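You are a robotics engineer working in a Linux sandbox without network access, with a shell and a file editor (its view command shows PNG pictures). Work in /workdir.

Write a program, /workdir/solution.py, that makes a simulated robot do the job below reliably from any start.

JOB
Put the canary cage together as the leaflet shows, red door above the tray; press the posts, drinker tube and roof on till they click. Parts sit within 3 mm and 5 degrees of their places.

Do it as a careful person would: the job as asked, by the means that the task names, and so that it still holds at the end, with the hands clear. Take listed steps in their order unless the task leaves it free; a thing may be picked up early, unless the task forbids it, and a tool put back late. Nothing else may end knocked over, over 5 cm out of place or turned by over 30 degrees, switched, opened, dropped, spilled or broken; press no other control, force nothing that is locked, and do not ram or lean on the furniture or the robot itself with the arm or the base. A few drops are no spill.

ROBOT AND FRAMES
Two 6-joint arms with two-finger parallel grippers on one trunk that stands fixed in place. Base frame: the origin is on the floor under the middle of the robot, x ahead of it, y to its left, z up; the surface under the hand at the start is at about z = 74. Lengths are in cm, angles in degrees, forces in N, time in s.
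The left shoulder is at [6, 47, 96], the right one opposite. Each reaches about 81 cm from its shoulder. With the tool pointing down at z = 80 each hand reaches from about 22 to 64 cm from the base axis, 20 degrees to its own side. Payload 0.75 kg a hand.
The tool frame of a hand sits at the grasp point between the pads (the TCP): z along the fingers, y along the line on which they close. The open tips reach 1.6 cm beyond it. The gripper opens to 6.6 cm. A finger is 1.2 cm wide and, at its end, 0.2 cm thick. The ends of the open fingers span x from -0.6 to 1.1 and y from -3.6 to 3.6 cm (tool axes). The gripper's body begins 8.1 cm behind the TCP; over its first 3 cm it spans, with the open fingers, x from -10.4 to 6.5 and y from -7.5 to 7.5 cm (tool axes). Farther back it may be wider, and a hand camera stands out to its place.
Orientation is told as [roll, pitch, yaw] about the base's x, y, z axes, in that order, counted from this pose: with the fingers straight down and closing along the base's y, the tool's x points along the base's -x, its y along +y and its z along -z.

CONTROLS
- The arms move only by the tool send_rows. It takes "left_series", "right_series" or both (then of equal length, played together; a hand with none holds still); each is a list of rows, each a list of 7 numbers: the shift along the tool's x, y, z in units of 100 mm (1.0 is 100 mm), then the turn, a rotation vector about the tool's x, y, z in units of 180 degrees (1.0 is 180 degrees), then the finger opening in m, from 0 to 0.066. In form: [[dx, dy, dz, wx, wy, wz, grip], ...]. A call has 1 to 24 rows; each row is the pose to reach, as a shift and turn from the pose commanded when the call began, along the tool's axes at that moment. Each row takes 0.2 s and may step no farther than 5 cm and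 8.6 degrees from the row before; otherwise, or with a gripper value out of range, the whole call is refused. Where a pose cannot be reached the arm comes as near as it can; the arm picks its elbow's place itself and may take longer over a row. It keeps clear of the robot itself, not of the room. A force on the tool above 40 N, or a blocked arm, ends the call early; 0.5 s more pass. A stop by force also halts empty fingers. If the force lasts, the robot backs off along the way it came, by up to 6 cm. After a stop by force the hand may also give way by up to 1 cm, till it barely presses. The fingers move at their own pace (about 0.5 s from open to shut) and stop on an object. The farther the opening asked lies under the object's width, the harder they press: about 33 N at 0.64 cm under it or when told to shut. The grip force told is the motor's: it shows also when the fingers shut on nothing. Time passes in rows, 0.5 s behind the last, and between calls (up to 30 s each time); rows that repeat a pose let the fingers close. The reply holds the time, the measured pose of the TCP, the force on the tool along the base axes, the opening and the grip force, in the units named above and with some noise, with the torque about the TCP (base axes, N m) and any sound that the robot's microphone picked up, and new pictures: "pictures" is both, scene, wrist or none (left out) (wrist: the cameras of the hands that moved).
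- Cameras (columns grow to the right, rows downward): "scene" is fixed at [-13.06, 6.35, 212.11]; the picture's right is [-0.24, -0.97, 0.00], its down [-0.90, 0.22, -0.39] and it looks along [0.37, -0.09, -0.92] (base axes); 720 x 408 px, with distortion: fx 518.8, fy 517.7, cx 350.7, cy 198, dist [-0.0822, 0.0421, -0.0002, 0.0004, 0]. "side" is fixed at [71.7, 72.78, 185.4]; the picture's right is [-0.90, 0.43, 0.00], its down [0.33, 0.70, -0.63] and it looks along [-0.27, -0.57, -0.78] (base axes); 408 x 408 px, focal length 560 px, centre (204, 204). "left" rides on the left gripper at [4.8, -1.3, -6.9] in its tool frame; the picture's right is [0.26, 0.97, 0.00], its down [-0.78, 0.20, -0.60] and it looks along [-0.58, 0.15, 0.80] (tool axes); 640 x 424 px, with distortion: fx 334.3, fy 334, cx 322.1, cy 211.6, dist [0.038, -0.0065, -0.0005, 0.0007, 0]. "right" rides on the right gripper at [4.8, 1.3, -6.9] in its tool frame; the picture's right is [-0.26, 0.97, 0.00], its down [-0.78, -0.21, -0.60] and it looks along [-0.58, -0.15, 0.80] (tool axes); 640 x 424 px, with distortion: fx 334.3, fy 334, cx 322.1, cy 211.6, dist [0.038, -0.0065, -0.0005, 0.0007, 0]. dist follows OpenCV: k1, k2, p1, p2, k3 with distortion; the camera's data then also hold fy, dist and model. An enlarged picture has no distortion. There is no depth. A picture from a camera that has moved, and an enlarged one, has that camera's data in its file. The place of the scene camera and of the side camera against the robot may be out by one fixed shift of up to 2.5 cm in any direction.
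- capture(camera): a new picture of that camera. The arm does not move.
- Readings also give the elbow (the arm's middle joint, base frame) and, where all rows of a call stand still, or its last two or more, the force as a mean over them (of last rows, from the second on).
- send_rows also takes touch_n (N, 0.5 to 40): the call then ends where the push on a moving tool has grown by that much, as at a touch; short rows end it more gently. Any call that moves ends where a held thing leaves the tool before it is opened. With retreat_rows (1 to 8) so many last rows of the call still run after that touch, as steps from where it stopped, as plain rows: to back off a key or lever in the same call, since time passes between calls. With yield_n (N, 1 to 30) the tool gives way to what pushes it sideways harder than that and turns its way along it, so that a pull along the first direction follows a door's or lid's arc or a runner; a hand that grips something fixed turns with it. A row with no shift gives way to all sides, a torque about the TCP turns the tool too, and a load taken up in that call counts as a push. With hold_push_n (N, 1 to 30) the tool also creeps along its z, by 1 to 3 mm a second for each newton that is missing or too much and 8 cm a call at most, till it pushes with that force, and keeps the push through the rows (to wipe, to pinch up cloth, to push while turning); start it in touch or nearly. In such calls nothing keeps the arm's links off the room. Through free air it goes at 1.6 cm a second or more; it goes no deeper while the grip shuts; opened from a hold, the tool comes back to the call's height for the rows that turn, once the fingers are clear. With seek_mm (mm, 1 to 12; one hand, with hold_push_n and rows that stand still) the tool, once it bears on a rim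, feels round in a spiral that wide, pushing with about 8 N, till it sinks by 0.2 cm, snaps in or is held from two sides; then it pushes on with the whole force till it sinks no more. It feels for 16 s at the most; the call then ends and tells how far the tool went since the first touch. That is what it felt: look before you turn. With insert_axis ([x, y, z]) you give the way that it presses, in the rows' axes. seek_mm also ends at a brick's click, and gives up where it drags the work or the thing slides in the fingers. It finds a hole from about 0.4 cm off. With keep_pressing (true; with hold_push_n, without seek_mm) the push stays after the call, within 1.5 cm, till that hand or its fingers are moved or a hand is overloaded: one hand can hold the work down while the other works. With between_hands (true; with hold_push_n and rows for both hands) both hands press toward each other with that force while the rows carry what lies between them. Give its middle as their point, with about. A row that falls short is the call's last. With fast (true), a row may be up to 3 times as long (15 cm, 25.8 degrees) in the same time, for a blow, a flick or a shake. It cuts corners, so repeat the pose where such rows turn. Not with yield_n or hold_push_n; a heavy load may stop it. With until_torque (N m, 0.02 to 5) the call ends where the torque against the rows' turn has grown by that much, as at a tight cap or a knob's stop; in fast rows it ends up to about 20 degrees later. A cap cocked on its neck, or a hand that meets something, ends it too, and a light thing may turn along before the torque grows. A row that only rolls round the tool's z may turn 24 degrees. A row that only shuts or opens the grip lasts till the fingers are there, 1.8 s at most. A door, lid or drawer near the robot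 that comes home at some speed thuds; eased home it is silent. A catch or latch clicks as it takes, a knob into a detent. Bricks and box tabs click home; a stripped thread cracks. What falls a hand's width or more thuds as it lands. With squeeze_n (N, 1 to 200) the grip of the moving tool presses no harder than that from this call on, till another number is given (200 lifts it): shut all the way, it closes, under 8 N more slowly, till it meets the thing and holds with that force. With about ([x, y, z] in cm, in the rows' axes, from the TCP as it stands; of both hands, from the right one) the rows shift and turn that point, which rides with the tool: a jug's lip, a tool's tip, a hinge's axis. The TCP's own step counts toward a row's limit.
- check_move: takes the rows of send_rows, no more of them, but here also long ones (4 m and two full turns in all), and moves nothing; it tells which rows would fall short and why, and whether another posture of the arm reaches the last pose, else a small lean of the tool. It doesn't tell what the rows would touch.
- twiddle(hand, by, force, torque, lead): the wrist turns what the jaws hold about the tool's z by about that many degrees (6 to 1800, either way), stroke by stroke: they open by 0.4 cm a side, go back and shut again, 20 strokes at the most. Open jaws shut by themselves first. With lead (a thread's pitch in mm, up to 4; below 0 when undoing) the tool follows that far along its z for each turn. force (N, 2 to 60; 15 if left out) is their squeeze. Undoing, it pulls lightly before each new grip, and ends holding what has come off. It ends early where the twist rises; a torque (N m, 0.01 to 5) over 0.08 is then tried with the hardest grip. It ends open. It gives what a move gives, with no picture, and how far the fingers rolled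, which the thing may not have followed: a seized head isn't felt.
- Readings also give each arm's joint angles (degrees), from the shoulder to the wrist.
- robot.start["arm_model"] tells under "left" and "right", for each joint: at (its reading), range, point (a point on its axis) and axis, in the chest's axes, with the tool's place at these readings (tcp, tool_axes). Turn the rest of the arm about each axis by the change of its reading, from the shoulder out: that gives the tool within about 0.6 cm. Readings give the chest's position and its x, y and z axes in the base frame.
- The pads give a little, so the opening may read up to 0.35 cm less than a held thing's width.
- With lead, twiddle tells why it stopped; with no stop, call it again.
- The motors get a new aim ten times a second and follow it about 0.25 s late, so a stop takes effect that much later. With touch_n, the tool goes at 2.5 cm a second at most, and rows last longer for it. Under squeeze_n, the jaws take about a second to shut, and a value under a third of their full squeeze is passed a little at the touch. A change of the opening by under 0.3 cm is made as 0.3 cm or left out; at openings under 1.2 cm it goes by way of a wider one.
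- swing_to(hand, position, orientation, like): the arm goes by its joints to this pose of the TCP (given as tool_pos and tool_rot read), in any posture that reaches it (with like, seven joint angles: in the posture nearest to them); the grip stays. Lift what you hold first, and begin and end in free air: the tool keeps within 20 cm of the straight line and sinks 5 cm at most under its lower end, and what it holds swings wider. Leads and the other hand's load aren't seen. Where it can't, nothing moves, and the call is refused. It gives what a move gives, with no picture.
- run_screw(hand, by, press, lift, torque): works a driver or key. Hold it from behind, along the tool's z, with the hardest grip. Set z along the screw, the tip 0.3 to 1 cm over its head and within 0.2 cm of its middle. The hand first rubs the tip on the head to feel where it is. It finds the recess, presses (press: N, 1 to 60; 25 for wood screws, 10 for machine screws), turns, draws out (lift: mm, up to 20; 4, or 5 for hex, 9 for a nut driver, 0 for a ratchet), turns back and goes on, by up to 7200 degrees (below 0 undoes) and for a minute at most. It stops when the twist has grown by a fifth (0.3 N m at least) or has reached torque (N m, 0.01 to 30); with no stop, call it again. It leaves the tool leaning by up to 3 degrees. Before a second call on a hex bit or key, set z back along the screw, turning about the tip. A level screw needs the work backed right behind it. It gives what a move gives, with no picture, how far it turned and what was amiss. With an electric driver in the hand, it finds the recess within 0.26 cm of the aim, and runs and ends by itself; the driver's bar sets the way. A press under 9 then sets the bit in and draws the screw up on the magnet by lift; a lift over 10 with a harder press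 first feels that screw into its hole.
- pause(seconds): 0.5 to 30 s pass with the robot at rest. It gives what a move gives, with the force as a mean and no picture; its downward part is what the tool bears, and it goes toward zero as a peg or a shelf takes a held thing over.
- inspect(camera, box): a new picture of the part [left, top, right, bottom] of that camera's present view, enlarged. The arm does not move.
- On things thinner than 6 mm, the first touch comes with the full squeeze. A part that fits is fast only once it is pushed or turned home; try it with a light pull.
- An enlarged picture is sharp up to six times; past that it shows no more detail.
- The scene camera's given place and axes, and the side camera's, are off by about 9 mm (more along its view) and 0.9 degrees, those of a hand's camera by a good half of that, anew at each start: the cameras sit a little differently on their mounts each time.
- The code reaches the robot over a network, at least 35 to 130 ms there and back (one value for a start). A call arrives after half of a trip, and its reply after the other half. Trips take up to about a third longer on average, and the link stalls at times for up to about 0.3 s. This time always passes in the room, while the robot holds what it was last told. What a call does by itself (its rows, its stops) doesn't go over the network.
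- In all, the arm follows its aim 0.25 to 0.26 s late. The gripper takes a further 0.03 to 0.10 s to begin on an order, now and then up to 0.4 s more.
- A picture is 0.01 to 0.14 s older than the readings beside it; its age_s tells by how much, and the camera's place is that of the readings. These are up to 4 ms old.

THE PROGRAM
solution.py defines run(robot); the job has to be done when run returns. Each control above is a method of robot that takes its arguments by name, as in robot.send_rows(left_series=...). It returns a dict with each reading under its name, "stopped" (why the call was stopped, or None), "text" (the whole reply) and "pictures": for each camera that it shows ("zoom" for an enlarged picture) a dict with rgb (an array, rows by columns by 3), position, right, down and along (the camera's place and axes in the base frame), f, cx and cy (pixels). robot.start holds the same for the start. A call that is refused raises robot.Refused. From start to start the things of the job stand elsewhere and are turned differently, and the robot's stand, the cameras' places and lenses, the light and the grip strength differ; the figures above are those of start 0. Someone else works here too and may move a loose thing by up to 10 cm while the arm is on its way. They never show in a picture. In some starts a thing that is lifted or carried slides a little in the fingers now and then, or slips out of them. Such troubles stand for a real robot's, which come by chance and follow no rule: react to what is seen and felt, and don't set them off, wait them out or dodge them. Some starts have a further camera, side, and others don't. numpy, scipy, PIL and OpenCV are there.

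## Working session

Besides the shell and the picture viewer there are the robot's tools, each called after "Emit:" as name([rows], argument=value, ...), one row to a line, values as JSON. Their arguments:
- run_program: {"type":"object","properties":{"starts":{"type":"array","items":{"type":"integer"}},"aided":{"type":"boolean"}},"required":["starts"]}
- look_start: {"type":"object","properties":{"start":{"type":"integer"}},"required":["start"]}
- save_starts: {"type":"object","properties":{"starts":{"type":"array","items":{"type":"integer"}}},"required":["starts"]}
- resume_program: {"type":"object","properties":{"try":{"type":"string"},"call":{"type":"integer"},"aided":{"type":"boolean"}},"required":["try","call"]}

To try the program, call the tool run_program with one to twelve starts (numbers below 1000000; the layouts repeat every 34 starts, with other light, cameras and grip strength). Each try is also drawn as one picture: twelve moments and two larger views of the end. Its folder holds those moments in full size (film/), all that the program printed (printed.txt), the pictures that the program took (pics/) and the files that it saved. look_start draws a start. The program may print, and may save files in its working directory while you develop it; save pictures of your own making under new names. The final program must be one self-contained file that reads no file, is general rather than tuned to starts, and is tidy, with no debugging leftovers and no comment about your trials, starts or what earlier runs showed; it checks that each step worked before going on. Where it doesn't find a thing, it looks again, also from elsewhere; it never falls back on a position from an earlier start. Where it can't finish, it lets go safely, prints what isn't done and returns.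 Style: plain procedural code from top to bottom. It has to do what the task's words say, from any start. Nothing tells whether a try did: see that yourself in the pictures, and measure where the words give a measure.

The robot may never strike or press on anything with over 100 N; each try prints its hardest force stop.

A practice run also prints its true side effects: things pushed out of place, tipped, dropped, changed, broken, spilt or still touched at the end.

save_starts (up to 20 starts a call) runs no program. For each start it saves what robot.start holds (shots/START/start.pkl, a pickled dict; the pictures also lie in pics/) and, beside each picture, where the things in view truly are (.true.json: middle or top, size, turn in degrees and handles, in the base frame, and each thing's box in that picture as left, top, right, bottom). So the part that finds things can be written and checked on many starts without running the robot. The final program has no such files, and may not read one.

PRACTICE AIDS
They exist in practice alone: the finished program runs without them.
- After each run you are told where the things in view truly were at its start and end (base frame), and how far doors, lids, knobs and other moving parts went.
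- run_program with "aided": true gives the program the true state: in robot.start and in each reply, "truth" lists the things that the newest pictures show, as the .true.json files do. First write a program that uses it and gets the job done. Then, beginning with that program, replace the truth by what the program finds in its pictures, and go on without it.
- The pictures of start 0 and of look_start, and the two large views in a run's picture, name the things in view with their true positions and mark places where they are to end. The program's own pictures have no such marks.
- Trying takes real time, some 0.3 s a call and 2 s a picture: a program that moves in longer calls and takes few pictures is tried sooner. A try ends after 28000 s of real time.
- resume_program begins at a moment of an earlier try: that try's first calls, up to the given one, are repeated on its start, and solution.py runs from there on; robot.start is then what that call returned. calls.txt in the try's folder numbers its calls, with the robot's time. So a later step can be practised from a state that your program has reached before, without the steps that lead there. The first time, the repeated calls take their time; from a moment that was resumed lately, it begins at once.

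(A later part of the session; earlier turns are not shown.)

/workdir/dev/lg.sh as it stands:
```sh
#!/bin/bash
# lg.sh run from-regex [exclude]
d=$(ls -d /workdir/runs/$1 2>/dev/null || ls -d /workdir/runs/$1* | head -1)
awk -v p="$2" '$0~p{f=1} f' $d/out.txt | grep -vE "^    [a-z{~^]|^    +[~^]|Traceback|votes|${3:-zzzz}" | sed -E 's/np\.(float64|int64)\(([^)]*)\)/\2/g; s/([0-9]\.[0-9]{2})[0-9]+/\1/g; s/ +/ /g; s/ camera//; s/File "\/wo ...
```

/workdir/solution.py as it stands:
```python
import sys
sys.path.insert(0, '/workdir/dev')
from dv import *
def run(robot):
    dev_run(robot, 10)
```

Emit:
resume_program(try="039_start199", call=375, aided=true)

```text
start 199: the program ran to its end; ended at 879 s after 97 calls; force stops 0; side effects: none; picture: runs/042_start199/film.png
truly, at the start (base frame, cm): cage base middle [33.3, 3.0, 76.3], turned 177.0 degrees; dirt tray middle [26.8, 32.0, 75.0], turned -90.0 degrees; floor grille middle [23.9, -26.1, 75.1], turned -86.0 degrees; door panel middle [47.3, 28.9, 81.5], turned -106.0 degrees; clip panel middle [50.2, 28.1, 81.5], turned 74.0 degrees; end panel middle [43.7, 37.4, 81.5], turned -106.0 degrees; end panel middle [39.8, 23.6, 81.5], turned -106.0 degrees; perch middle [32.7, -23.5, 75.8], turned 0.0 degrees; perch middle [36.3, -23.5, 75.8], turned 0.0 degrees; cuttlebone middle [48.6, -6.5, 77.5], turned 2.0 degrees; seed feeder middle [26.1, -40.4, 76.0], turned -159.0 degrees; seed feeder middle [29.7, -50.3, 76.0], turned -45.0 degrees; drinker foot middle [24.6, 17.0, 76.1], turned -41.0 degrees; corner post middle [57.2, 1.3, 83.0], turned -98.0 degrees; corner post middle [56.5, -3.6, 83.0], turned -98.0 degrees; corner post middle [55.8, -8.6, 83.0], turned -98.0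 degrees
truly, at the end (base frame, cm): cage base middle [33.6, -2.3, 76.3], turned -90.0 degrees; dirt tray middle [31.2, -2.3, 75.4], turned -90.0 degrees; floor grille middle [33.6, -2.3, 77.7], turned -90.0 degrees; door panel middle [46.5, 29.1, 81.6], turned -106.0 degrees; clip panel middle [38.8, -2.3, 85.5], turned 90.0 degrees; end panel middle [43.7, 37.4, 81.5], turned -106.0 degrees; end panel middle [39.7, 23.6, 81.5], turned -106.0 degrees; perch middle [32.7, -23.6, 75.8], turned 0.0 degrees; perch middle [36.3, -23.6, 75.8], turned 0.0 degrees; cuttlebone middle [34.5, -33.6, 78.1], turned 93.0 degrees; seed feeder middle [27.6, 29.9, 76.0], turned -128.0 degrees; seed feeder middle [29.7, -50.3, 76.0], turned -45.0 degrees; drinker foot middle [29.9, 45.9, 76.1], turned -20.0 degrees; corner post middle [27.6, 7.7, 85.3], turned -91.0 degrees; corner post middle [27.6, -12.3, 85.3], turned -1.0 degrees; corner post middle [39.6, 7.7, 85.3], turned -89.0 degrees
done 10 cpu 52 rss ['395880']
```

```bash
cd /workdir/dev; ./lg.sh 042_start199 "checkpoint held" "settle\|sight scene [rftb]\|wider" | head -50 | cut -c1-150
```

```text
 681.2 == checkpoint held clip panel cpu 1
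 681.2 FORCED DROP clip panel@3.5,-2,0.5
 685.8 left stopped: ['chest axes: [[1.0, 0.0, 0.0], [0.0, 1.0, 0.0], [0.0, 0.0, 1.0]]', 'stopped in row 9 (left hand): the held thing left the tool; 
 687.5 == checkpoint trouble cpu 1
clip panel: the clip panel has slipped out of the fingers; trying again
 698.9 sight scene roof: share 0.82 d2 0.0 [ 0. 0. 0.02 -0.02 -0. 0. ]
 698.9 sight scene feeder 1: share 0.73 d2 0.1 [-0.03 0.01 0.13 0.01 -0.02 -0.02]
 698.9 sight scene tube: share 0.93 d2 0.2 [-0.01 -0.09 -0.01 0.01 -0.04 0.01]
 698.9 sight scene base: share 0.70 d2 0.2 [-0. 0.01 -0.02 0.01 -0. -0.03]
 698.9 sight scene feeder 2: share 0.75 d2 0.4 [-0.17 -0.09 -0.3 -0.06 0.06 -0. ]
 698.9 sight scene foot: share 0.72 d2 0.2 [-0.03 0.18 -0.23 -0.02 -0. -0.04]
 705.9 wider clip panel: share 0.13 -> 0.43 d2 9
 705.9 sight scene clip panel: share 0.13 d2 9.0 [-2.78 -0.03 0.01 5.65 -0.14 0.06]
 710.0 wider clip panel: share 0.06 -> 0.24 d2 2
 710.0 sight left clip panel: share 0.06 d2 1.9 [-0.19 0.03 -0.03 -4.09 0.08 0.08]
 712.9 wider clip panel: share 0.26 -> 0.40 d2 25
 712.9 sight left clip panel: share 0.26 d2 25.0 [ 1.08 1.63 -0.86 -3.9 -0.54 0.19]
 712.9 measure clip panel doubt 1.26 {'clip panel': [False, False, False]}
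 712.9 sight scene end panel 1: share 0.79 d2 0.1 [0.11 0.02 0.02 0.18 0.01 0.04]
 712.9 sight scene end panel 2: share 0.60 d2 0.1 [ 0.05 -0. 0.01 0.22 0. -0.06]
 712.9 wider door panel: share 0.43 -> 0.45 d2 0
 712.9 sight scene door panel: share 0.43 d2 0.5 [ 0.09 -0.03 0.03 -0.34 0.04 0.18]
 719.1 sight left end panel 1: share 0.59 d2 3.7 [ 0.14 -0.03 -0.06 -0.36 0.01 -0.48]
 719.1 sight left end panel 2: share 0.61 d2 14.0 [-0.05 0.31 0.06 0.39 -0.06 0.61]
 719.1 wider door panel: share 0.41 -> 0.45 d2 6
 719.1 sight left door panel: share 0.41 d2 5.8 [-0.08 -0.02 0.05 -0.09 0.09 -0.43]
 726.8 wider end panel 1: share 0.46 -> 0.46 d2 0
 726.8 sight left end panel 1: share 0.46 d2 0.3 [-0.07 0.06 0.1 0.06 0.14 -0.15]
 726.8 sight left end panel 2: share 0.71 d2 0.8 [-0.08 -0.04 -0.03 -0. 0.11 -0.08]
 726.8 sight left door panel: share 0.59 d2 0.4 [-0.02 0.01 0.01 0.08 -0.07 0.07]
 726.8 spot panel [0.61, 0.34, 0.57, 0.21] [60.27 23.42 75.06] [ 0.02 0.99 -0.1 ]
 726.8 sight left clip panel: share 0.78 d2 5.6 [-0.16 -0.69 0.05 -5.6 0.97 -1.51]
 726.8 sight scene clip panel: share 0.58 d2 1.0 [-0.14 0.07 -0.08 0.05 -0.13 -0.13]
 738.0 sight left clip panel: share 0.66 d2 0.2 [ 0.09 0.04 0.06 -0.08 -0.03 0.13]
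 738.0 measure clip panel doubt 0.17 {'clip panel': [True, True, True]}
 738.0 plan clip panel {'cost': 11.43, 'hand': 'left', 'hold': 8.6, 'stop': array([38. , 12.8, 95.6]), 'new hold': 0.1}
 745.3 sight left clip panel: share 0.69 d2 0.3 [ 0.12 0. 0.07 -0.13 0.04 0.12]
 746.9 measure clip panel doubt 0.11 {'clip panel': []}
 746.9 sight left clip panel: share 0.73 d2 0.1 [ 0.01 -0.02 0.01 -0.01 -0. 0.01]
 746.9 settle left 0.12
 748.6 settle left 0.06
 750.3 grip left clip panel width 3.91 of 4.00 off [ 0.05 -0.05 0. 0.16 0.1 0. ]
 751.5 sight left clip panel: share 0.73 d2 0.2 [ 0. 0.03 -0.03 0.22 -0.2 -0.03]
 751.5 plan clip panel {'cost': 2.81, 'hand': 'left', 'hold': 0.0, 'stop': array([38. , 12.8, 95.6]), 'new hold': 0.1}
 758.9 left stopped: ['chest axes: [[1.0, 0.0, 0.0], [0.0, 1.0, 0.0], [0.0, 0.0, 1.0]]', 'stopped in row 7 (left hand): the held thing left the tool; 
 760.5 == checkpoint trouble cpu 20
clip panel: the clip panel has slipped out of the fingers; trying again
 764.4 sight scene roof: share 0.82 d2 0.0 [ 0. 0.01 0.03 -0.02 0. -0. ]
 764.4 sight scene feeder 1: share 0.71 d2 0.1 [-0.03 0.01 0.15 0. -0.02 -0.01]
 764.4 sight scene tube: share 0.93 d2 0.1 [-0.01 -0.07 -0.01 0.01 -0.04 0.01]
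```

```bash
cd /workdir/dev; echo '{}' > drops.json; cat build.py; python build.py /tmp/b.py; awk 'length>130' /tmp/b.py | wc -l; awk 'length>120' /tmp/b.py | wc -l;  grep -n "" src/[a-z]_*.py | awk -F: '{l=$0; sub(/^[^:]*:[^:]*:/,"",l); if(length(l)>130 && l !~ /^ *log\(/) print $1":"$2": "l}' | sed 's/^src\///'
```

```text
"build.py [out]: joins the source parts into one file without the dev calls"
import ast,glob,sys,re,builtins
HEAD='''"""Puts the canary cage together, in the order of the leaflet.

The parts are known by their shapes. They are found in the scene camera's pictures and then measured against the hands
and against each other by fitting their edges, with one Kalman filter for all poses and for the arms' own errors.
Each part is taken up, passed to another grasp if its seat can't be reached otherwise, lined up by sight and seated.
A click or a look confirms each step, and a step that went wrong is tried again.
"""
'''
out=[]
for f in sorted(glob.glob('/workdir/dev/src/[a-z]_*.py')):
    s=open(f).read();L=s.split('\n');drop=set()
    for n in ast.walk(ast.parse(s)):
        if isinstance(n,ast.Expr) and isinstance(n.value,ast.Call) and getattr(n.value.func,'id','') in('log','show','checkpoint'):
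            drop|=set(range(n.lineno-1,n.end_lineno))
    out.append('\n'.join(l for k,l in enumerate(L) if k not in drop).strip('\n'))
src=HEAD+'\n\n\n'.join(out)+'\n'
tree=ast.parse(src)
names=[n for n in ast.walk(tree) if isinstance(n,ast.Name)]
loads={n.id for n in names if isinstance(n.ctx,ast.Load)}
top={n.name for n in tree.body if isinstance(n,(ast.FunctionDef,ast.ClassDef))}|{t.id for n in tree.body if isinstance(n,ast.Assign) for x in n.targets for t in ast.walk(x) if isinstance(t,ast.Name)}
top|={(a.asname or a.name) for n in tree.body if isinstance(n,(ast.Import,ast.ImportFrom)) for a in n.names}
print('unused top:',top-loads-{'run'})
for fn in tree.body:
    if isinstance(fn,ast.FunctionDef):
        st={n.id for n in ast.walk(fn) if isinstance(n,ast.Name) and isinstance(n.ctx,ast.Store)}|{a.arg for n in ast.walk(fn) if isinstance(n,ast.arguments) for a in n.args+([n.kwarg] if n.kwarg else [])+([n.vararg] if n.vararg else [])}
        st|={n.name for n in ast.walk(fn) if isinstance(n,(ast.FunctionDef,ast.ExceptHandler)) and n is not fn and n.name}
        ld={n.id for n in ast.walk(fn) if isinstance(n,ast.Name) and isinstance(n.ctx,ast.Load)}
        if st-ld-{'_'}: print('unused in',fn.name,st-ld-{'_'})
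        if ld-st-top-set(dir(builtins)): print('UNDEFINED in',fn.name,ld-st-top-set(dir(builtins)))
open(sys.argv[1] if len(sys.argv)>1 else '/workdir/solution.py','w').write(src)
print(src.count('\n'),'lines, longest',max(map(len,src.split('\n'))))
unused top: set()
2890 lines, longest 171
31
93
b_shapes.py:16:     return make_shape([box((-0.6, 0.6), (-5.1, 5.1), (0, 0.4), WHITE), box((-0.28, 0.28), (-1.58, 1.58), (0.4, 2.2), WHITE), *rim],
b_shapes.py:21:     nose = solid([(x, 6.8, z) for x in (-8.3, 8.3) for z in (0, 1.5)] + [(x, 7.4, z) for x in (-8.05, 8.05) for z in (0.15, 1.35)], WHITE)
b_shapes.py:40:     wedge = taper([(0, (0.25 - half, half - 0.25), (-0.06, 0.06)), (0.4, (-half, half), (-0.2, 0.2)), (1, (-half, half), (-0.2, 0.2))], WHITE)
b_shapes.py:41:     return [wedge, box((-half, half), (-0.2, 0.2), (12.7, 13.9), WHITE), *mirrored([box((half - 0.8, half), (-0.2, 0.2), (1, 12.7), WHITE)])]
b_shapes.py:69:     return make_shape([*panel_frame(9.5), *cradles(), *door, *window(6.18, 8.18, 4.5, 8.2)], unseen=wires(8.7, 6.18, 8.18, 4.5, 8.2))
b_shapes.py:103:     rim = mirrored([box((9.2, 11.2), (-7.2, 7.2), (0, 0.6), GREEN)]) + mirrored([box((-11.2, 11.2), (5.4, 7.2), (0, 0.6), GREEN)], 1)
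c_vision.py:98:     clear = (reach[0] > slack) & (reach[1:] > 1 - np.where(colour[1:] == own, 1.3, 0.6) / point[:, 2]).all(0) & (colour[1:] == own).any(0)
d_arm.py:22:     fingers = [taper([(z, (0.14 - half, 0.14 + half), (s * width / 2, s * (width / 2 + thick))) for z, half, thick in levels], BLACK)
d_arm.py:59:     across, side, along = c * ahead - s * pose[..., 2, :3], cw * pose[..., 1, :3] - sw * pose[..., 0, :3], s * ahead + c * pose[..., 2, :3]
e_belief.py:116:                       "flex slot": new_slot(np.diag(FLEX ** 2)), "aim": None, "grip": 6.6, "holds": None, "needs": [], "trail": []}
h_survey.py:33:     turns = {"tube": [sides[0], upright, sides[1]], "cuttlebone": [upright, sides[0]], "post": sides[:1], "feeder": [upright, *sides],
h_survey.py:40:     parts = [moved(post_solids() if rack == "post rack" else SHAPES[kind_of(name)]["solids"], RACKED[rack][name]) for name in names]
h_survey.py:265:     return [pose for k, pose in enumerate(poses) if all(gap(pose, other)[0] + gap(pose, other)[1] / 5 > 3 for other in poses[:k])][:5]
h_survey.py:345:         left = [np.trace(cov_after(hand, ["base"], focus, 12, q)[slot, slot]) * (1 + 0.05 * effort(joints_now(hand), q)) for q in views]
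i_plan.py:51:         return pinches((0, -6.45, 1), 90, 2.4, 75) + sum([pinches((8.15 * s, y, 0.8), 90, 0.3, 60, 1 - 0.2 * y, backs=(1.1,)) for s in (-1, 1) for y in (-1.5, 0.5)], []) \
i_plan.py:56:             + sum([pinches((0, y, 0), 90, 1.8, 15, 4, turn("z", yaw) @ turn("x", 90), (1.1,)) for y in (4, 8) for yaw in range(0, 360, 90)], [])
i_plan.py:59:         top = [pinches((x, 0, 13.3), 0, 0.4, 75, 0.35 * abs(x) + 0.3, backs=(-0.6, 0.3)) for x in np.linspace(2 - half, half - 2, 5)]
i_plan.py:60:         sides = [pinches((-z * s, 0, half - 0.4), 0, 0.4, 60, 8, turn("y", 90 * s), (0.3,)) for s in (-1, 1) for z in (4, 8, 11.5)]
i_plan.py:64:         return sum([pinches((0, y, 0), 90, 1.2, 60, 0.3 * abs(y), turn("y", roll)) for y in (-2, 0, 2) for roll in range(-30, 31, 15)], []) \
i_plan.py:209:     near, free = (tree.query(spots)[0] - size for tree in (room_for(None, family_of(name), alone=True)["tree"], cKDTree(state.keep_free)))
i_plan.py:236:     return np.array([shift(*spot) @ turn("z", yaw) @ pose for spot in spots for yaw in range(0, 360, 20) for pose in poses]).reshape(-1, 4, 4)
i_plan.py:280:         return [hold for hold in some if apply(stops[0] @ hold[1], hand_shape(round(hold[2] + 1.2, 1))["corners"])[:, 2].min() > TABLE + TIGHT]
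i_plan.py:290:     news = {hand: some_of(every if routes is None else [(cost, *hold[1:]) for cost, hold, _ in seatings(hand, name, routes, every, 90)], 75)
j_hands.py:41:     opening = next((w for w in (width + 2.2, width + 1.7) if w < 6.6 and way_cost(hand, [pose @ grasp], w, room) < 1), width + 1.2)
j_hands.py:84:     opening = next((w for w in (arm["span"] + 1.6, arm["span"] + 1.1) if way_cost(hand, [pose_of(hand)], w, room) < 1), arm["span"] + 0.7)
k_sites.py:7: ROOM_FOR = {"grille": FLOOR_PLAN, "tray": np.vstack([FLOOR_PLAN, surface_points([box((-9, 9), (-24.5, -7.4), (0, 1), GREEN)], 1.5)])}
k_sites.py:12:     return cKDTree(np.vstack([apply(pose_of(kin), things[kin]["shape"]["cloud"]) for kin in family_of(name) if things[kin]["shape"]])[:, :2])
k_sites.py:109:         if pose is not now and floor.get(name, 9) < 1.5 or any(near[other] < 1.5 for other in clouds if other not in (name, *small)):
k_sites.py:181:     rack, floor = things["panel rack"], np.vstack([apply(pose, SHAPES["panel rack"]["cloud"]) for pose in rack_along(pivot, angle)])
k_sites.py:206:     for pivot, angle in [(0, 0)] + [(s * pivot, s * angle) for angle in range(8, 45, 6) for pivot in (10, 7, 14) for s in (1, -1)]:
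l_seat.py:10:         "clip panel": ([(-9.5, 0, 0), (9.5, 0, 0)], (1, 1, 0.3), 0.1), "door panel": ([(-9.5, 0, 0), (9.5, 0, 0)], (1, 1, 0.3), 0.1),
```

```bash
cd /workdir/dev; ls; wc -l src/*; python build.py /tmp/b.py; awk 'length>120 {c++} END {print c}' /tmp/b.py
```

```text
__pycache__
armdata.pkl
armov.py
build.py
built.py
cp.py
d1.txt
d2.txt
d22.txt
dall.sh
dall.txt
dfrom.py
drops.json
dry
dry.py
dry_a.txt
dry_all.txt
dry_b.txt
dv.py
e.py
e1.py
e2.py
e3.py
e4.py
e5.py
ev.py
exp.py
fd.pkl
fin.py
hv.py
kin0.py
lay
lg.sh
lib0.py
lie.py
ln.sh
low.py
m.py
m_cuttle.py
m_feeder.py
m_fing.py
m_foot.py
m_grille.py
m_panel.py
m_perch.py
m_post.py
m_rack.py
m_roof.py
m_tray.py
m_tube.py
mont.py
o.png
o1.png
o1.txt
o2.png
o2.txt
ortho.py
ortho0.png
ortho1.png
ov
ovs.py
p.out
p.prof
plan.py
plot.py
pv.py
rot.py
scenes0.png
scenes1.png
scenes2.png
scenes3.png
scenes4.png
scenes5.png
src
src_bak_0045
src_bak_0150
src_bak_0240
src_bak_0525
src_bak_2040
stub.py
sub.py
sv
sv.py
sv.txt
t.py
t1.py
t2.py
ts.py
vw.py
wb.py
why.py
   247 src/a_geom.py
   146 src/b_shapes.py
   208 src/c_vision.py
    87 src/d_arm.py
   124 src/e_belief.py
   276 src/f_motion.py
   219 src/g_look.py
   351 src/h_survey.py
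   338 src/i_plan.py
   185 src/j_hands.py
   229 src/k_sites.py
   334 src/l_seat.py
   162 src/m_run.py
  2906 total
unused top: set()
2890 lines, longest 171
93
```

```bash
cd /workdir/dev; cp -r src src_bak_0655; cat build.py; cat src/a_geom.py src/b_shapes.py
```

```text
"build.py [out]: joins the source parts into one file without the dev calls"
import ast,glob,sys,re,builtins
HEAD='''"""Puts the canary cage together, in the order of the leaflet.

The parts are known by their shapes. They are found in the scene camera's pictures and then measured against the hands
and against each other by fitting their edges, with one Kalman filter for all poses and for the arms' own errors.
Each part is taken up, passed to another grasp if its seat can't be reached otherwise, lined up by sight and seated.
A click or a look confirms each step, and a step that went wrong is tried again.
"""
'''
out=[]
for f in sorted(glob.glob('/workdir/dev/src/[a-z]_*.py')):
    s=open(f).read();L=s.split('\n');drop=set()
    for n in ast.walk(ast.parse(s)):
        if isinstance(n,ast.Expr) and isinstance(n.value,ast.Call) and getattr(n.value.func,'id','') in('log','show','checkpoint'):
            drop|=set(range(n.lineno-1,n.end_lineno))
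    out.append('\n'.join(l for k,l in enumerate(L) if k not in drop).strip('\n'))
src=HEAD+'\n\n\n'.join(out)+'\n'
tree=ast.parse(src)
names=[n for n in ast.walk(tree) if isinstance(n,ast.Name)]
loads={n.id for n in names if isinstance(n.ctx,ast.Load)}
top={n.name for n in tree.body if isinstance(n,(ast.FunctionDef,ast.ClassDef))}|{t.id for n in tree.body if isinstance(n,ast.Assign) for x in n.targets for t in ast.walk(x) if isinstance(t,ast.Name)}
top|={(a.asname or a.name) for n in tree.body if isinstance(n,(ast.Import,ast.ImportFrom)) for a in n.names}
print('unused top:',top-loads-{'run'})
for fn in tree.body:
    if isinstance(fn,ast.FunctionDef):
        st={n.id for n in ast.walk(fn) if isinstance(n,ast.Name) and isinstance(n.ctx,ast.Store)}|{a.arg for n in ast.walk(fn) if isinstance(n,ast.arguments) for a in n.args+([n.kwarg] if n.kwarg else [])+([n.vararg] if n.vararg else [])}
        st|={n.name for n in ast.walk(fn) if isinstance(n,(ast.FunctionDef,ast.ExceptHandler)) and n is not fn and n.name}
        ld={n.id for n in ast.walk(fn) if isinstance(n,ast.Name) and isinstance(n.ctx,ast.Load)}
        if st-ld-{'_'}: print('unused in',fn.name,st-ld-{'_'})
        if ld-st-top-set(dir(builtins)): print('UNDEFINED in',fn.name,ld-st-top-set(dir(builtins)))
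open(sys.argv[1] if len(sys.argv)>1 else '/workdir/solution.py','w').write(src)
print(src.count('\n'),'lines, longest',max(map(len,src.split('\n'))))
import itertools
from contextlib import suppress
from functools import lru_cache
from types import SimpleNamespace

import cv2
import numpy as np
from numpy.linalg import inv, norm
from scipy.spatial import ConvexHull, cKDTree
from scipy.spatial.transform import Rotation

cv2.setNumThreads(1)

TABLE = 74.0
HANDS = ("left", "right")
OTHER = {"left": "right", "right": "left"}

state = SimpleNamespace()
arms = {}
things = {}


class Trouble(Exception):
    """A step could not be done this way."""


class OutOfReach(Trouble):
    """A part, which is named, can't be brought to its place as things stand."""

    def __str__(self):
        return f"the arms can't bring the {kind_of(self.args[0])} to its place"


class Astray(Trouble):
    """A thing, which is named, does not show where it should be."""

    def __str__(self):
        return f"the {self.args[0]} is not where it was"


# ---------------------------------------------------------------- poses (cm, degrees)

def frame(rot=None, pos=(0, 0, 0)):
    pose = np.eye(4)
    if rot is not None:
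        pose[:3, :3] = rot
    pose[:3, 3] = pos
    return pose


def shift(x=0.0, y=0.0, z=0.0):
    return frame(None, (x, y, z))


def turn(axis, degrees):
    c, s = np.cos(np.radians(degrees)), np.sin(np.radians(degrees))
    i, j = {"x": (1, 2), "y": (2, 0), "z": (0, 1)}[axis]
    pose = np.eye(4)
    pose[i, i], pose[i, j], pose[j, i], pose[j, j] = c, -s, s, c
    return pose


def twist(vector):
    """Pose from a shift (cm) and a rotation vector (radians)."""
    return frame(cv2.Rodrigues(np.array(vector[3:], float))[0], vector[:3])


def untwist(pose):
    return np.r_[pose[:3, 3], Rotation.from_matrix(pose[:3, :3]).as_rotvec()]


def apply(pose, points):
    return np.asarray(points, float) @ pose[:3, :3].T + pose[:3, 3]


def skew(v):
    return np.array([[0, -v[2], v[1]], [v[2], 0, -v[0]], [-v[1], v[0], 0.0]])


def adjoint(pose):
    """Maps a small motion in the axes of pose to the same motion in its parent's axes."""
    matrix = np.zeros((6, 6))
    matrix[:3, :3] = matrix[3:, 3:] = pose[:3, :3]
    matrix[:3, 3:] = skew(pose[:3, 3]) @ pose[:3, :3]
    return matrix


def gap(a, b):
    """Distance (cm) and angle (degrees) between two poses."""
    cosine = (np.sum(a[:3, :3] * b[:3, :3]) - 1) / 2
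    return norm(a[:3, 3] - b[:3, 3]), np.degrees(np.arccos(np.clip(cosine, -1, 1)))


def blend(a, b, part):
    return a @ twist(untwist(inv(a) @ b) * part)


def spread(cm, degrees, axes=np.eye(4)):
    """Covariance of a pose in its own axes, from standard errors along and about the given axes."""
    carry = adjoint(axes)
    return carry @ np.diag(np.r_[np.ones(3) * cm, np.radians(np.ones(3) * degrees)] ** 2) @ carry.T


def yaw_of(pose):
    return np.degrees(np.arctan2(pose[1, 0], pose[0, 0]))


def wrap(degrees, period=360):
    return (degrees + period / 2) % period - period / 2


DOWN = turn("y", 180)


# ---------------------------------------------------------------- shapes made of convex solids

GREEN, WHITE, YELLOW, BLUE, PALE, WOOD, BLACK, RED, PINE, WIRE = range(10)


def solid(points, colour):
    points = np.array(points, float)
    planes = ConvexHull(points).equations
    alike = np.abs(planes[:, None] - planes).max(2) < 1e-6
    return {"points": points, "planes": planes[~np.tril(alike, -1).any(1)], "colour": colour}


def box(xs, ys, zs, colour):
    return solid(list(itertools.product(xs, ys, zs)), colour)


def taper(levels, colour):
    """Solid through rectangles, each (z, xs, ys)."""
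    return solid([(x, y, z) for z, xs, ys in levels for x in xs for y in ys], colour)


def rod(rings, colour, pose=np.eye(4), sides=16, aspect=1.0):
    """Round solid about the z axis of pose, through rings of (z, radius)."""
    angles = np.arange(sides) * 2 * np.pi / sides
    points = [(r * np.cos(a), aspect * r * np.sin(a), z) for z, r in rings for a in angles]
    return solid(apply(pose, points), colour)


def moved(solids, pose):
    return [solid(apply(pose, s["points"]), s["colour"]) for s in solids]


def mirrored(solids, axis=0):
    """The solids and their mirror images along an axis."""
    return solids + moved(solids, np.diag(np.where(np.arange(4) == axis, -1.0, 1.0)))


def join(solids):
    corners = np.vstack([s["points"] for s in solids])
    return {"solids": solids, "planes": np.vstack([s["planes"] for s in solids]),
            "first": np.cumsum([0] + [len(s["planes"]) for s in solids[:-1]]),
            "colours": np.array([s["colour"] for s in solids]), "corners": corners,
            "bounds": (corners.min(0)[:, None], corners.max(0)[:, None])}


def points_near(shape, pose, points, within):
    """Those points that lie in the widened box round a shape at a pose, in the shape's own axes."""
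    low, high = shape["bounds"]
    local = pose[:3, :3].T @ points.T - (pose[:3, 3] @ pose[:3, :3])[:, None]
    return local[:, ((local > low - within) & (local < high + within)).all(0)].T


def outside(shape, points):
    """How far each point lies outside each solid of the shape (a little less than that off a corner)."""
    return np.maximum.reduceat(shape["planes"][:, :3] @ points.T + shape["planes"][:, 3:], shape["first"])


def edge_points(solids, step):
    """Points along the solids' edges, each with the edge's direction, its two faces' normals and its colour."""
    rows = []
    for s in solids:
        on = np.abs(s["points"] @ s["planes"][:, :3].T + s["planes"][:, 3]) < 1e-6
        a, b = np.nonzero(np.triu(on.T.astype(int) @ on.astype(int), 1) >= 2)
        na, nb = s["planes"][a, :3], s["planes"][b, :3]
        along = np.cross(na, nb)
        along /= norm(along, axis=1)[:, None]
        for k, ends in enumerate(s["points"][both] for both in (on[:, a] & on[:, b]).T):
            p, q = ends[np.argmin(ends @ along[k])], ends[np.argmax(ends @ along[k])]
            count = int(norm(q - p) / step) + 1
            rest = np.r_[along[k], na[k], nb[k], s["colour"], norm(q - p) / count]
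            rows.append(np.c_[p + np.outer(np.arange(0.5, count) / count, q - p), np.tile(rest, (count, 1))])
    return np.vstack(rows)


def surface_points(solids, step=1.0):
    """Corners, and points spread over the edges and faces of solids."""
    points = [s["points"] for s in solids] + [edge_points(solids, step)[:, :3]]
    for s in solids:
        ends = zip(s["points"].min(0), s["points"].max(0))
        spans = [np.linspace(low, high, 2 * int((high - low) / step) + 3)[1::2] for low, high in ends]
        grid = np.stack(np.meshgrid(*spans), -1).reshape(-1, 3)
        height = grid @ s["planes"][:, :3].T + s["planes"][:, 3]
        on_face = grid - height.max(1)[:, None] * s["planes"][height.argmax(1), :3]
        points.append(on_face[(height.max(1) < 0) & (height.max(1) > -step)])
    points = np.vstack(points)
    return points[np.unique(np.round(points / step * 2), axis=0, return_index=True)[1]]


def make_shape(solids, step=0.25, unseen=()):
    """Joins solids, and lays points along those of their edges that can show in a picture.

    Unseen solids stand for wires and the like: they are in the way of a hand, but not of a look."""
    shape, rows = join(solids), edge_points(solids, step)
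    point, along, na, nb = rows[:, 0:3], rows[:, 3:6], rows[:, 6:9], rows[:, 9:12]
    probes = (np.cross(along, na) - 0.1 * na, np.cross(nb, along) - 0.1 * nb, na + nb)
    alike = shape["colours"][:, None] == rows[:, 12]
    buried = np.sum([((outside(shape, point + 0.01 * probe) < 0) & alike).any(0) for probe in probes], axis=0)
    keep = buried % 2 == 0
    shape.update(point=point[keep], along=along[keep], na=na[keep], nb=nb[keep], colour=rows[keep, 12].astype(int),
                 length=rows[keep, 13], hollow=buried[keep] == 2, cloud=surface_points([*solids, *unseen], 1.5),
                 fine=surface_points([*solids, *unseen], 0.5), whole=join([*solids, *unseen]), unseen=list(unseen))
    return shape


def combine(shape, part, pose):
    """A shape with a part fixed to it at a pose. From now on the part's wires hide what lies behind them."""
    whole = join(shape["solids"] + moved(part["solids"] + part["unseen"], pose))
    for keys, carry in ((("point", "cloud", "fine"), pose), (("along", "na", "nb"), frame(pose[:3, :3]))):
        whole.update({key: np.vstack([shape[key], apply(carry, part[key])]) for key in keys})
    whole.update({key: np.r_[shape[key], part[key]] for key in ("colour", "length", "hollow")})
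    return {**whole, "whole": whole, "unseen": []}


def middle_of(shape):
    return (shape["corners"].min(0) + shape["corners"].max(0)) / 2


def radius_of(shape):
    return norm(shape["corners"] - middle_of(shape), axis=1).max()


def cast(shape, origin, rays):
    """Where (as a multiple of each ray) the rays first meet the shape, and the colour there."""
    height = (shape["planes"][:, :3] @ origin + shape["planes"][:, 3]).astype("f4")
    slope = shape["planes"][:, :3].astype("f4") @ rays.T.astype("f4")
    slope[slope == 0] = 1e-12
    reach = -height[:, None] / slope
    enter = np.maximum.reduceat(np.where(slope < 0, reach, np.float32(0)), shape["first"])
    leave = np.minimum.reduceat(np.where(slope > 0, reach, np.float32(1e6)), shape["first"])
    enter[(enter >= leave) | (enter == 0)] = np.inf
    nearest = enter.argmin(0)
    reach = enter[nearest, np.arange(len(rays))]
    return reach, np.where(np.isfinite(reach), shape["colours"][nearest], -1)


# ---------------------------------------------------------------- the parts, each upright in its own frame
# The cage's frame is the base's: at the middle of its underside, x along it, the tray slot towards -y.

def base_shape():
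    ends = [box((8.42, 11.4), (-7.4, 7.4), (0.3, 2.6), GREEN), box((9, 9.48), (-7.4, 7.4), (2.6, 4.6), GREEN),
            box((10.52, 11.4), (-7.4, 7.4), (2.6, 4.6), GREEN)]
    ends += [box((9.48, 10.52), ys, (2.6, 4.6), GREEN) for ys in ((-7.4, -6.52), (-5.48, 5.48), (6.52, 7.4))]
    return make_shape([box((-11.4, 11.4), (-7.4, 7.4), (0.03, 0.3), GREEN), box((-9, 9), (5.2, 7.4), (0.3, 4.6), GREEN),
                       box((-9, 9), (-7.4, -5.2), (2.1, 4.6), GREEN), *mirrored(ends)])


def grille_shape():
    rim = mirrored([box((8.3, 8.9), (-5.1, 5.1), (0, 0.4), WHITE)]) + mirrored([box((-8.9, 8.9), (4.6, 5.1), (0, 0.4), WHITE)], 1)
    return make_shape([box((-0.6, 0.6), (-5.1, 5.1), (0, 0.4), WHITE), box((-0.28, 0.28), (-1.58, 1.58), (0.4, 2.2), WHITE), *rim],
                      unseen=[box((-8.3, 8.3), (-4.6, 4.6), (0.1, 0.3), WHITE)])


def tray_shape():
    nose = solid([(x, 6.8, z) for x in (-8.3, 8.3) for z in (0, 1.5)] + [(x, 7.4, z) for x in (-8.05, 8.05) for z in (0.15, 1.35)], WHITE)
    return make_shape([box((-8.3, 8.3), (-5, 6.8), (0, 0.2), WHITE), box((-9, 9), (-5.4, -5), (0, 2), WHITE), nose,
                       box((-1.2, 1.2), (-7.4, -5.4), (0.3, 1.7), WHITE), box((-8.3, 8.3), (-5, -4.8), (0, 1.5), WHITE),
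                       *mirrored([box((8, 8.3), (-5, 6.8), (0, 1.5), WHITE)])])


def post_solids():
    """The post's frame lies at the top of its peg."""
    rib = taper([(z, (gap, 0.9), (gap, 0.9)) for z, gap in ((0, 0.25), (13.6, 0.25), (14.1, 0.4))], GREEN)
    return [box((-0.4, 0.4), (-0.4, 0.4), (0, 14.1), GREEN), rod([(14.1, 0.35), (15.05, 0.35), (15.2, 0.2)], GREEN, sides=12),
            *mirrored(mirrored([rib]), 1)]


def post_shape():
    peg = taper([(z, (-half, half), (-half, half)) for z, half in ((0, 0.5), (-1.45, 0.5), (-1.7, 0.33))], GREEN)
    return make_shape([*post_solids(), peg], 0.2)


def panel_frame(half):
    wedge = taper([(0, (0.25 - half, half - 0.25), (-0.06, 0.06)), (0.4, (-half, half), (-0.2, 0.2)), (1, (-half, half), (-0.2, 0.2))], WHITE)
    return [wedge, box((-half, half), (-0.2, 0.2), (12.7, 13.9), WHITE), *mirrored([box((half - 0.8, half), (-0.2, 0.2), (1, 12.7), WHITE)])]


def window(left, right, sill, top):
    return [box(xs, (-0.2, 0.2), zs, WHITE) for xs, zs in (
        ((left - 0.3, right + 0.3), (sill - 0.8, sill)), ((left - 0.3, right + 0.3), (top, top + 0.3)),
        ((left - 0.3, left), (sill, top)), ((right, right + 0.3), (sill, top)))]


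def wires(half, left=0.0, right=0.0, sill=5.0, top=5.0):
    spans = [((-half, left), (1, 12.7)), ((right, half), (1, 12.7)), ((-half, half), (1, sill)), ((-half, half), (top, 12.7))]
    return [box(xs, (-0.08, 0.08), zs, WIRE) for xs, zs in spans]


def cradles():
    cheek = taper([(z, (inner, 0.95), (-0.1, 1.2)) for z, inner in ((6.4, 0.65), (7.5, 0.65), (7.9, 0.87))], GREEN)
    return mirrored(moved([box((-0.95, 0.95), (-0.1, 1.2), (6, 6.4), GREEN), *mirrored([cheek])], shift(4.5)))


def clip_panel_shape():
    clip = [box((-2, 2), (-0.2, 1.7), (4.4, 4.7), YELLOW), box((-2, 2), (-0.2, 0.2), (4.7, 7), YELLOW),
            box((-2, 2), (1.4, 1.7), (4.7, 7), YELLOW), *mirrored([box((1.7, 2), (0.2, 1.4), (4.7, 7), YELLOW)])]
    return make_shape([*panel_frame(9.5), *cradles(), *clip], unseen=wires(8.7))


def door_panel_shape():
    door = [box((-0.7, 0.7), (-0.4, 0), (8.9, 9.9), RED), box((-2.75, 2.75), (-0.25, -0.1), (9.7, 9.85), RED),
            *mirrored([box((2.6, 2.75), (-0.25, -0.1), (1.2, 9.7), RED)])]
    return make_shape([*panel_frame(9.5), *cradles(), *door, *window(6.18, 8.18, 4.5, 8.2)], unseen=wires(8.7, 6.18, 8.18, 4.5, 8.2))


def end_panel_shape():
    return make_shape([*panel_frame(5.5), *window(-1.9, 1.9, 5, 9.2)], unseen=wires(4.7, -1.9, 1.9, 5, 9.2))


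def perch_solid():
    return rod([(-5.65, 0.5), (-5.55, 0.6), (5.55, 0.6), (5.65, 0.5)], WOOD, turn("x", 90))


def cuttlebone_shape():
    rings = [(0, 0.82, 0.26), (0.4, 1.18, 0.36), (1.1, 1.45, 0.45), (2.2, 1.58, 0.5)]
    angles = np.arange(12) * np.pi / 6
    return make_shape([solid([(wide * np.cos(a), thick * np.sin(a), s * (3.5 - z))
                              for z, wide, thick in rings for a in angles for s in (-1, 1)], WHITE)], 0.15)


def foot_shape():
    hook = taper([(z, (-0.7, 0.7), (inner, 2.4)) for z, inner in ((2.4, 2.1), (1.9, 2.1), (1.6, 2.25))], BLUE)
    trough = [box((-0.7, 0.7), (1.6, 3.8), (2.4, 2.65), BLUE), box((-0.7, 0.7), (1.6, 1.84), (2.4, 3.4), BLUE),
              box((-0.7, 0.7), (3.56, 3.8), (2.4, 3.4), BLUE), *mirrored([box((0.46, 0.7), (1.6, 3.8), (2.4, 3.4), BLUE)])]
    return make_shape([rod([(0, 1.5), (3.4, 1.5)], BLUE, sides=24), rod([(3.4, 1.05), (4.05, 1.05), (4.2, 0.9)], BLUE, sides=20),
                       box((-0.8, 0.8), (1, 1.6), (0, 3.4), BLUE), hook, *trough], 0.12)


def feeder_shape():
    hook = taper([(z, (-1.6, 1.6), (inner, 2)) for z, inner in ((3.7, 1.7), (3.2, 1.7), (2.9, 1.85))], YELLOW)
    return make_shape([box((-2.2, 2.2), (-2, 1.2), (0, 0.3), YELLOW), box((-2.2, 2.2), (-2, -1.75), (0, 4), YELLOW),
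                       box((-2.2, 2.2), (0.95, 1.2), (0, 4), YELLOW), *mirrored([box((1.95, 2.2), (-2, 1.2), (0, 4), YELLOW)]),
                       box((-1.6, 1.6), (1.2, 2), (3.7, 4), YELLOW), hook], 0.15)


def roof_shape():
    rim = mirrored([box((9.2, 11.2), (-7.2, 7.2), (0, 0.6), GREEN)]) + mirrored([box((-11.2, 11.2), (5.4, 7.2), (0, 0.6), GREEN)], 1)
    dome = taper([(z, (-9.3, 9.3), (-half, half)) for z, half in ((0.6, 5.6), (2, 4.9), (3.2, 3.3), (3.9, 0.8))], WHITE)
    return make_shape([*rim, box((-3.12, 3.12), (-0.63, 0.63), (5.62, 6.86), GREEN),
                       *mirrored([box((2.42, 2.98), (-0.35, 0.35), (3.9, 5.62), GREEN)])], unseen=[dome])


def perch_rack_solids():
    bar = [box((-3, 3), (3.6, 4.4), (0.6, 1.2), WOOD), box((-1.15, 1.15), (3.6, 4.4), (1.2, 1.8), WOOD),
           *mirrored([box((2.45, 3), (3.6, 4.4), (1.2, 1.8), WOOD)])]
    holder = [box((-1.4, 1.4), ys, (0.6, 2.8), WOOD) for ys in ((-12.2, -11.7), (-8.3, -7.8))]
    return [box((-3, 3), (-12.5, 7), (0, 0.6), WOOD), *mirrored(bar, 1), *holder,
            *mirrored([box((0.6, 1.4), (-12.2, -7.8), (0.6, 2.8), WOOD)])]


def panel_rack_shape():
    blocks = [box((-13.05, 13.05), ys, (0.6, 2.5), WOOD) for ys in ((0.26, 4.6), (5.1, 7.25))]
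    return make_shape([box((-13.05, 13.05), (-7.25, 7.25), (0, 0.6), WOOD), *mirrored(blocks, 1)], 0.4)


def post_rack_shape():
    return make_shape([box((-2.2, 2.2), (-10, 10), (0, 2.3), WOOD)], 0.4)


def tube_shape():
    return make_shape([rod([(0, 1.39), (5.65, 1.39), (6.12, 1.1)], PALE, sides=24)], 0.15)


SHAPES = {"base": base_shape(), "grille": grille_shape(), "tray": tray_shape(), "post": post_shape(),
          "clip panel": clip_panel_shape(), "door panel": door_panel_shape(), "end panel": end_panel_shape(),
          "perch": make_shape([perch_solid()], 0.15), "cuttlebone": cuttlebone_shape(), "foot": foot_shape(),
          "feeder": feeder_shape(), "tube": tube_shape(), "roof": roof_shape(), "post rack": post_rack_shape(),
          "panel rack": panel_rack_shape(), "perch rack": make_shape(perch_rack_solids())}

RACKED = {
    "post rack": {f"post {k + 1}": shift(0, 5 * k - 7.5, 2.3) for k in range(4)},
    "panel rack": {"end panel 1": shift(-7.2, -4.85, 0.6) @ turn("x", 2), "end panel 2": shift(7.2, -4.85, 0.6) @ turn("x", 2),
                   "door panel": shift(0, 0, 0.6) @ turn("x", -1.8),
                   "clip panel": shift(0, 4.85, 0.6) @ turn("z", 180) @ turn("x", -3)},
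    "perch rack": {"perch 1": shift(-1.8, 0, 1.8), "perch 2": shift(1.8, 0, 1.8)}}
PANELS = tuple(RACKED["panel rack"])


def kind_of(name):
    return name.rstrip(" 1234")
```

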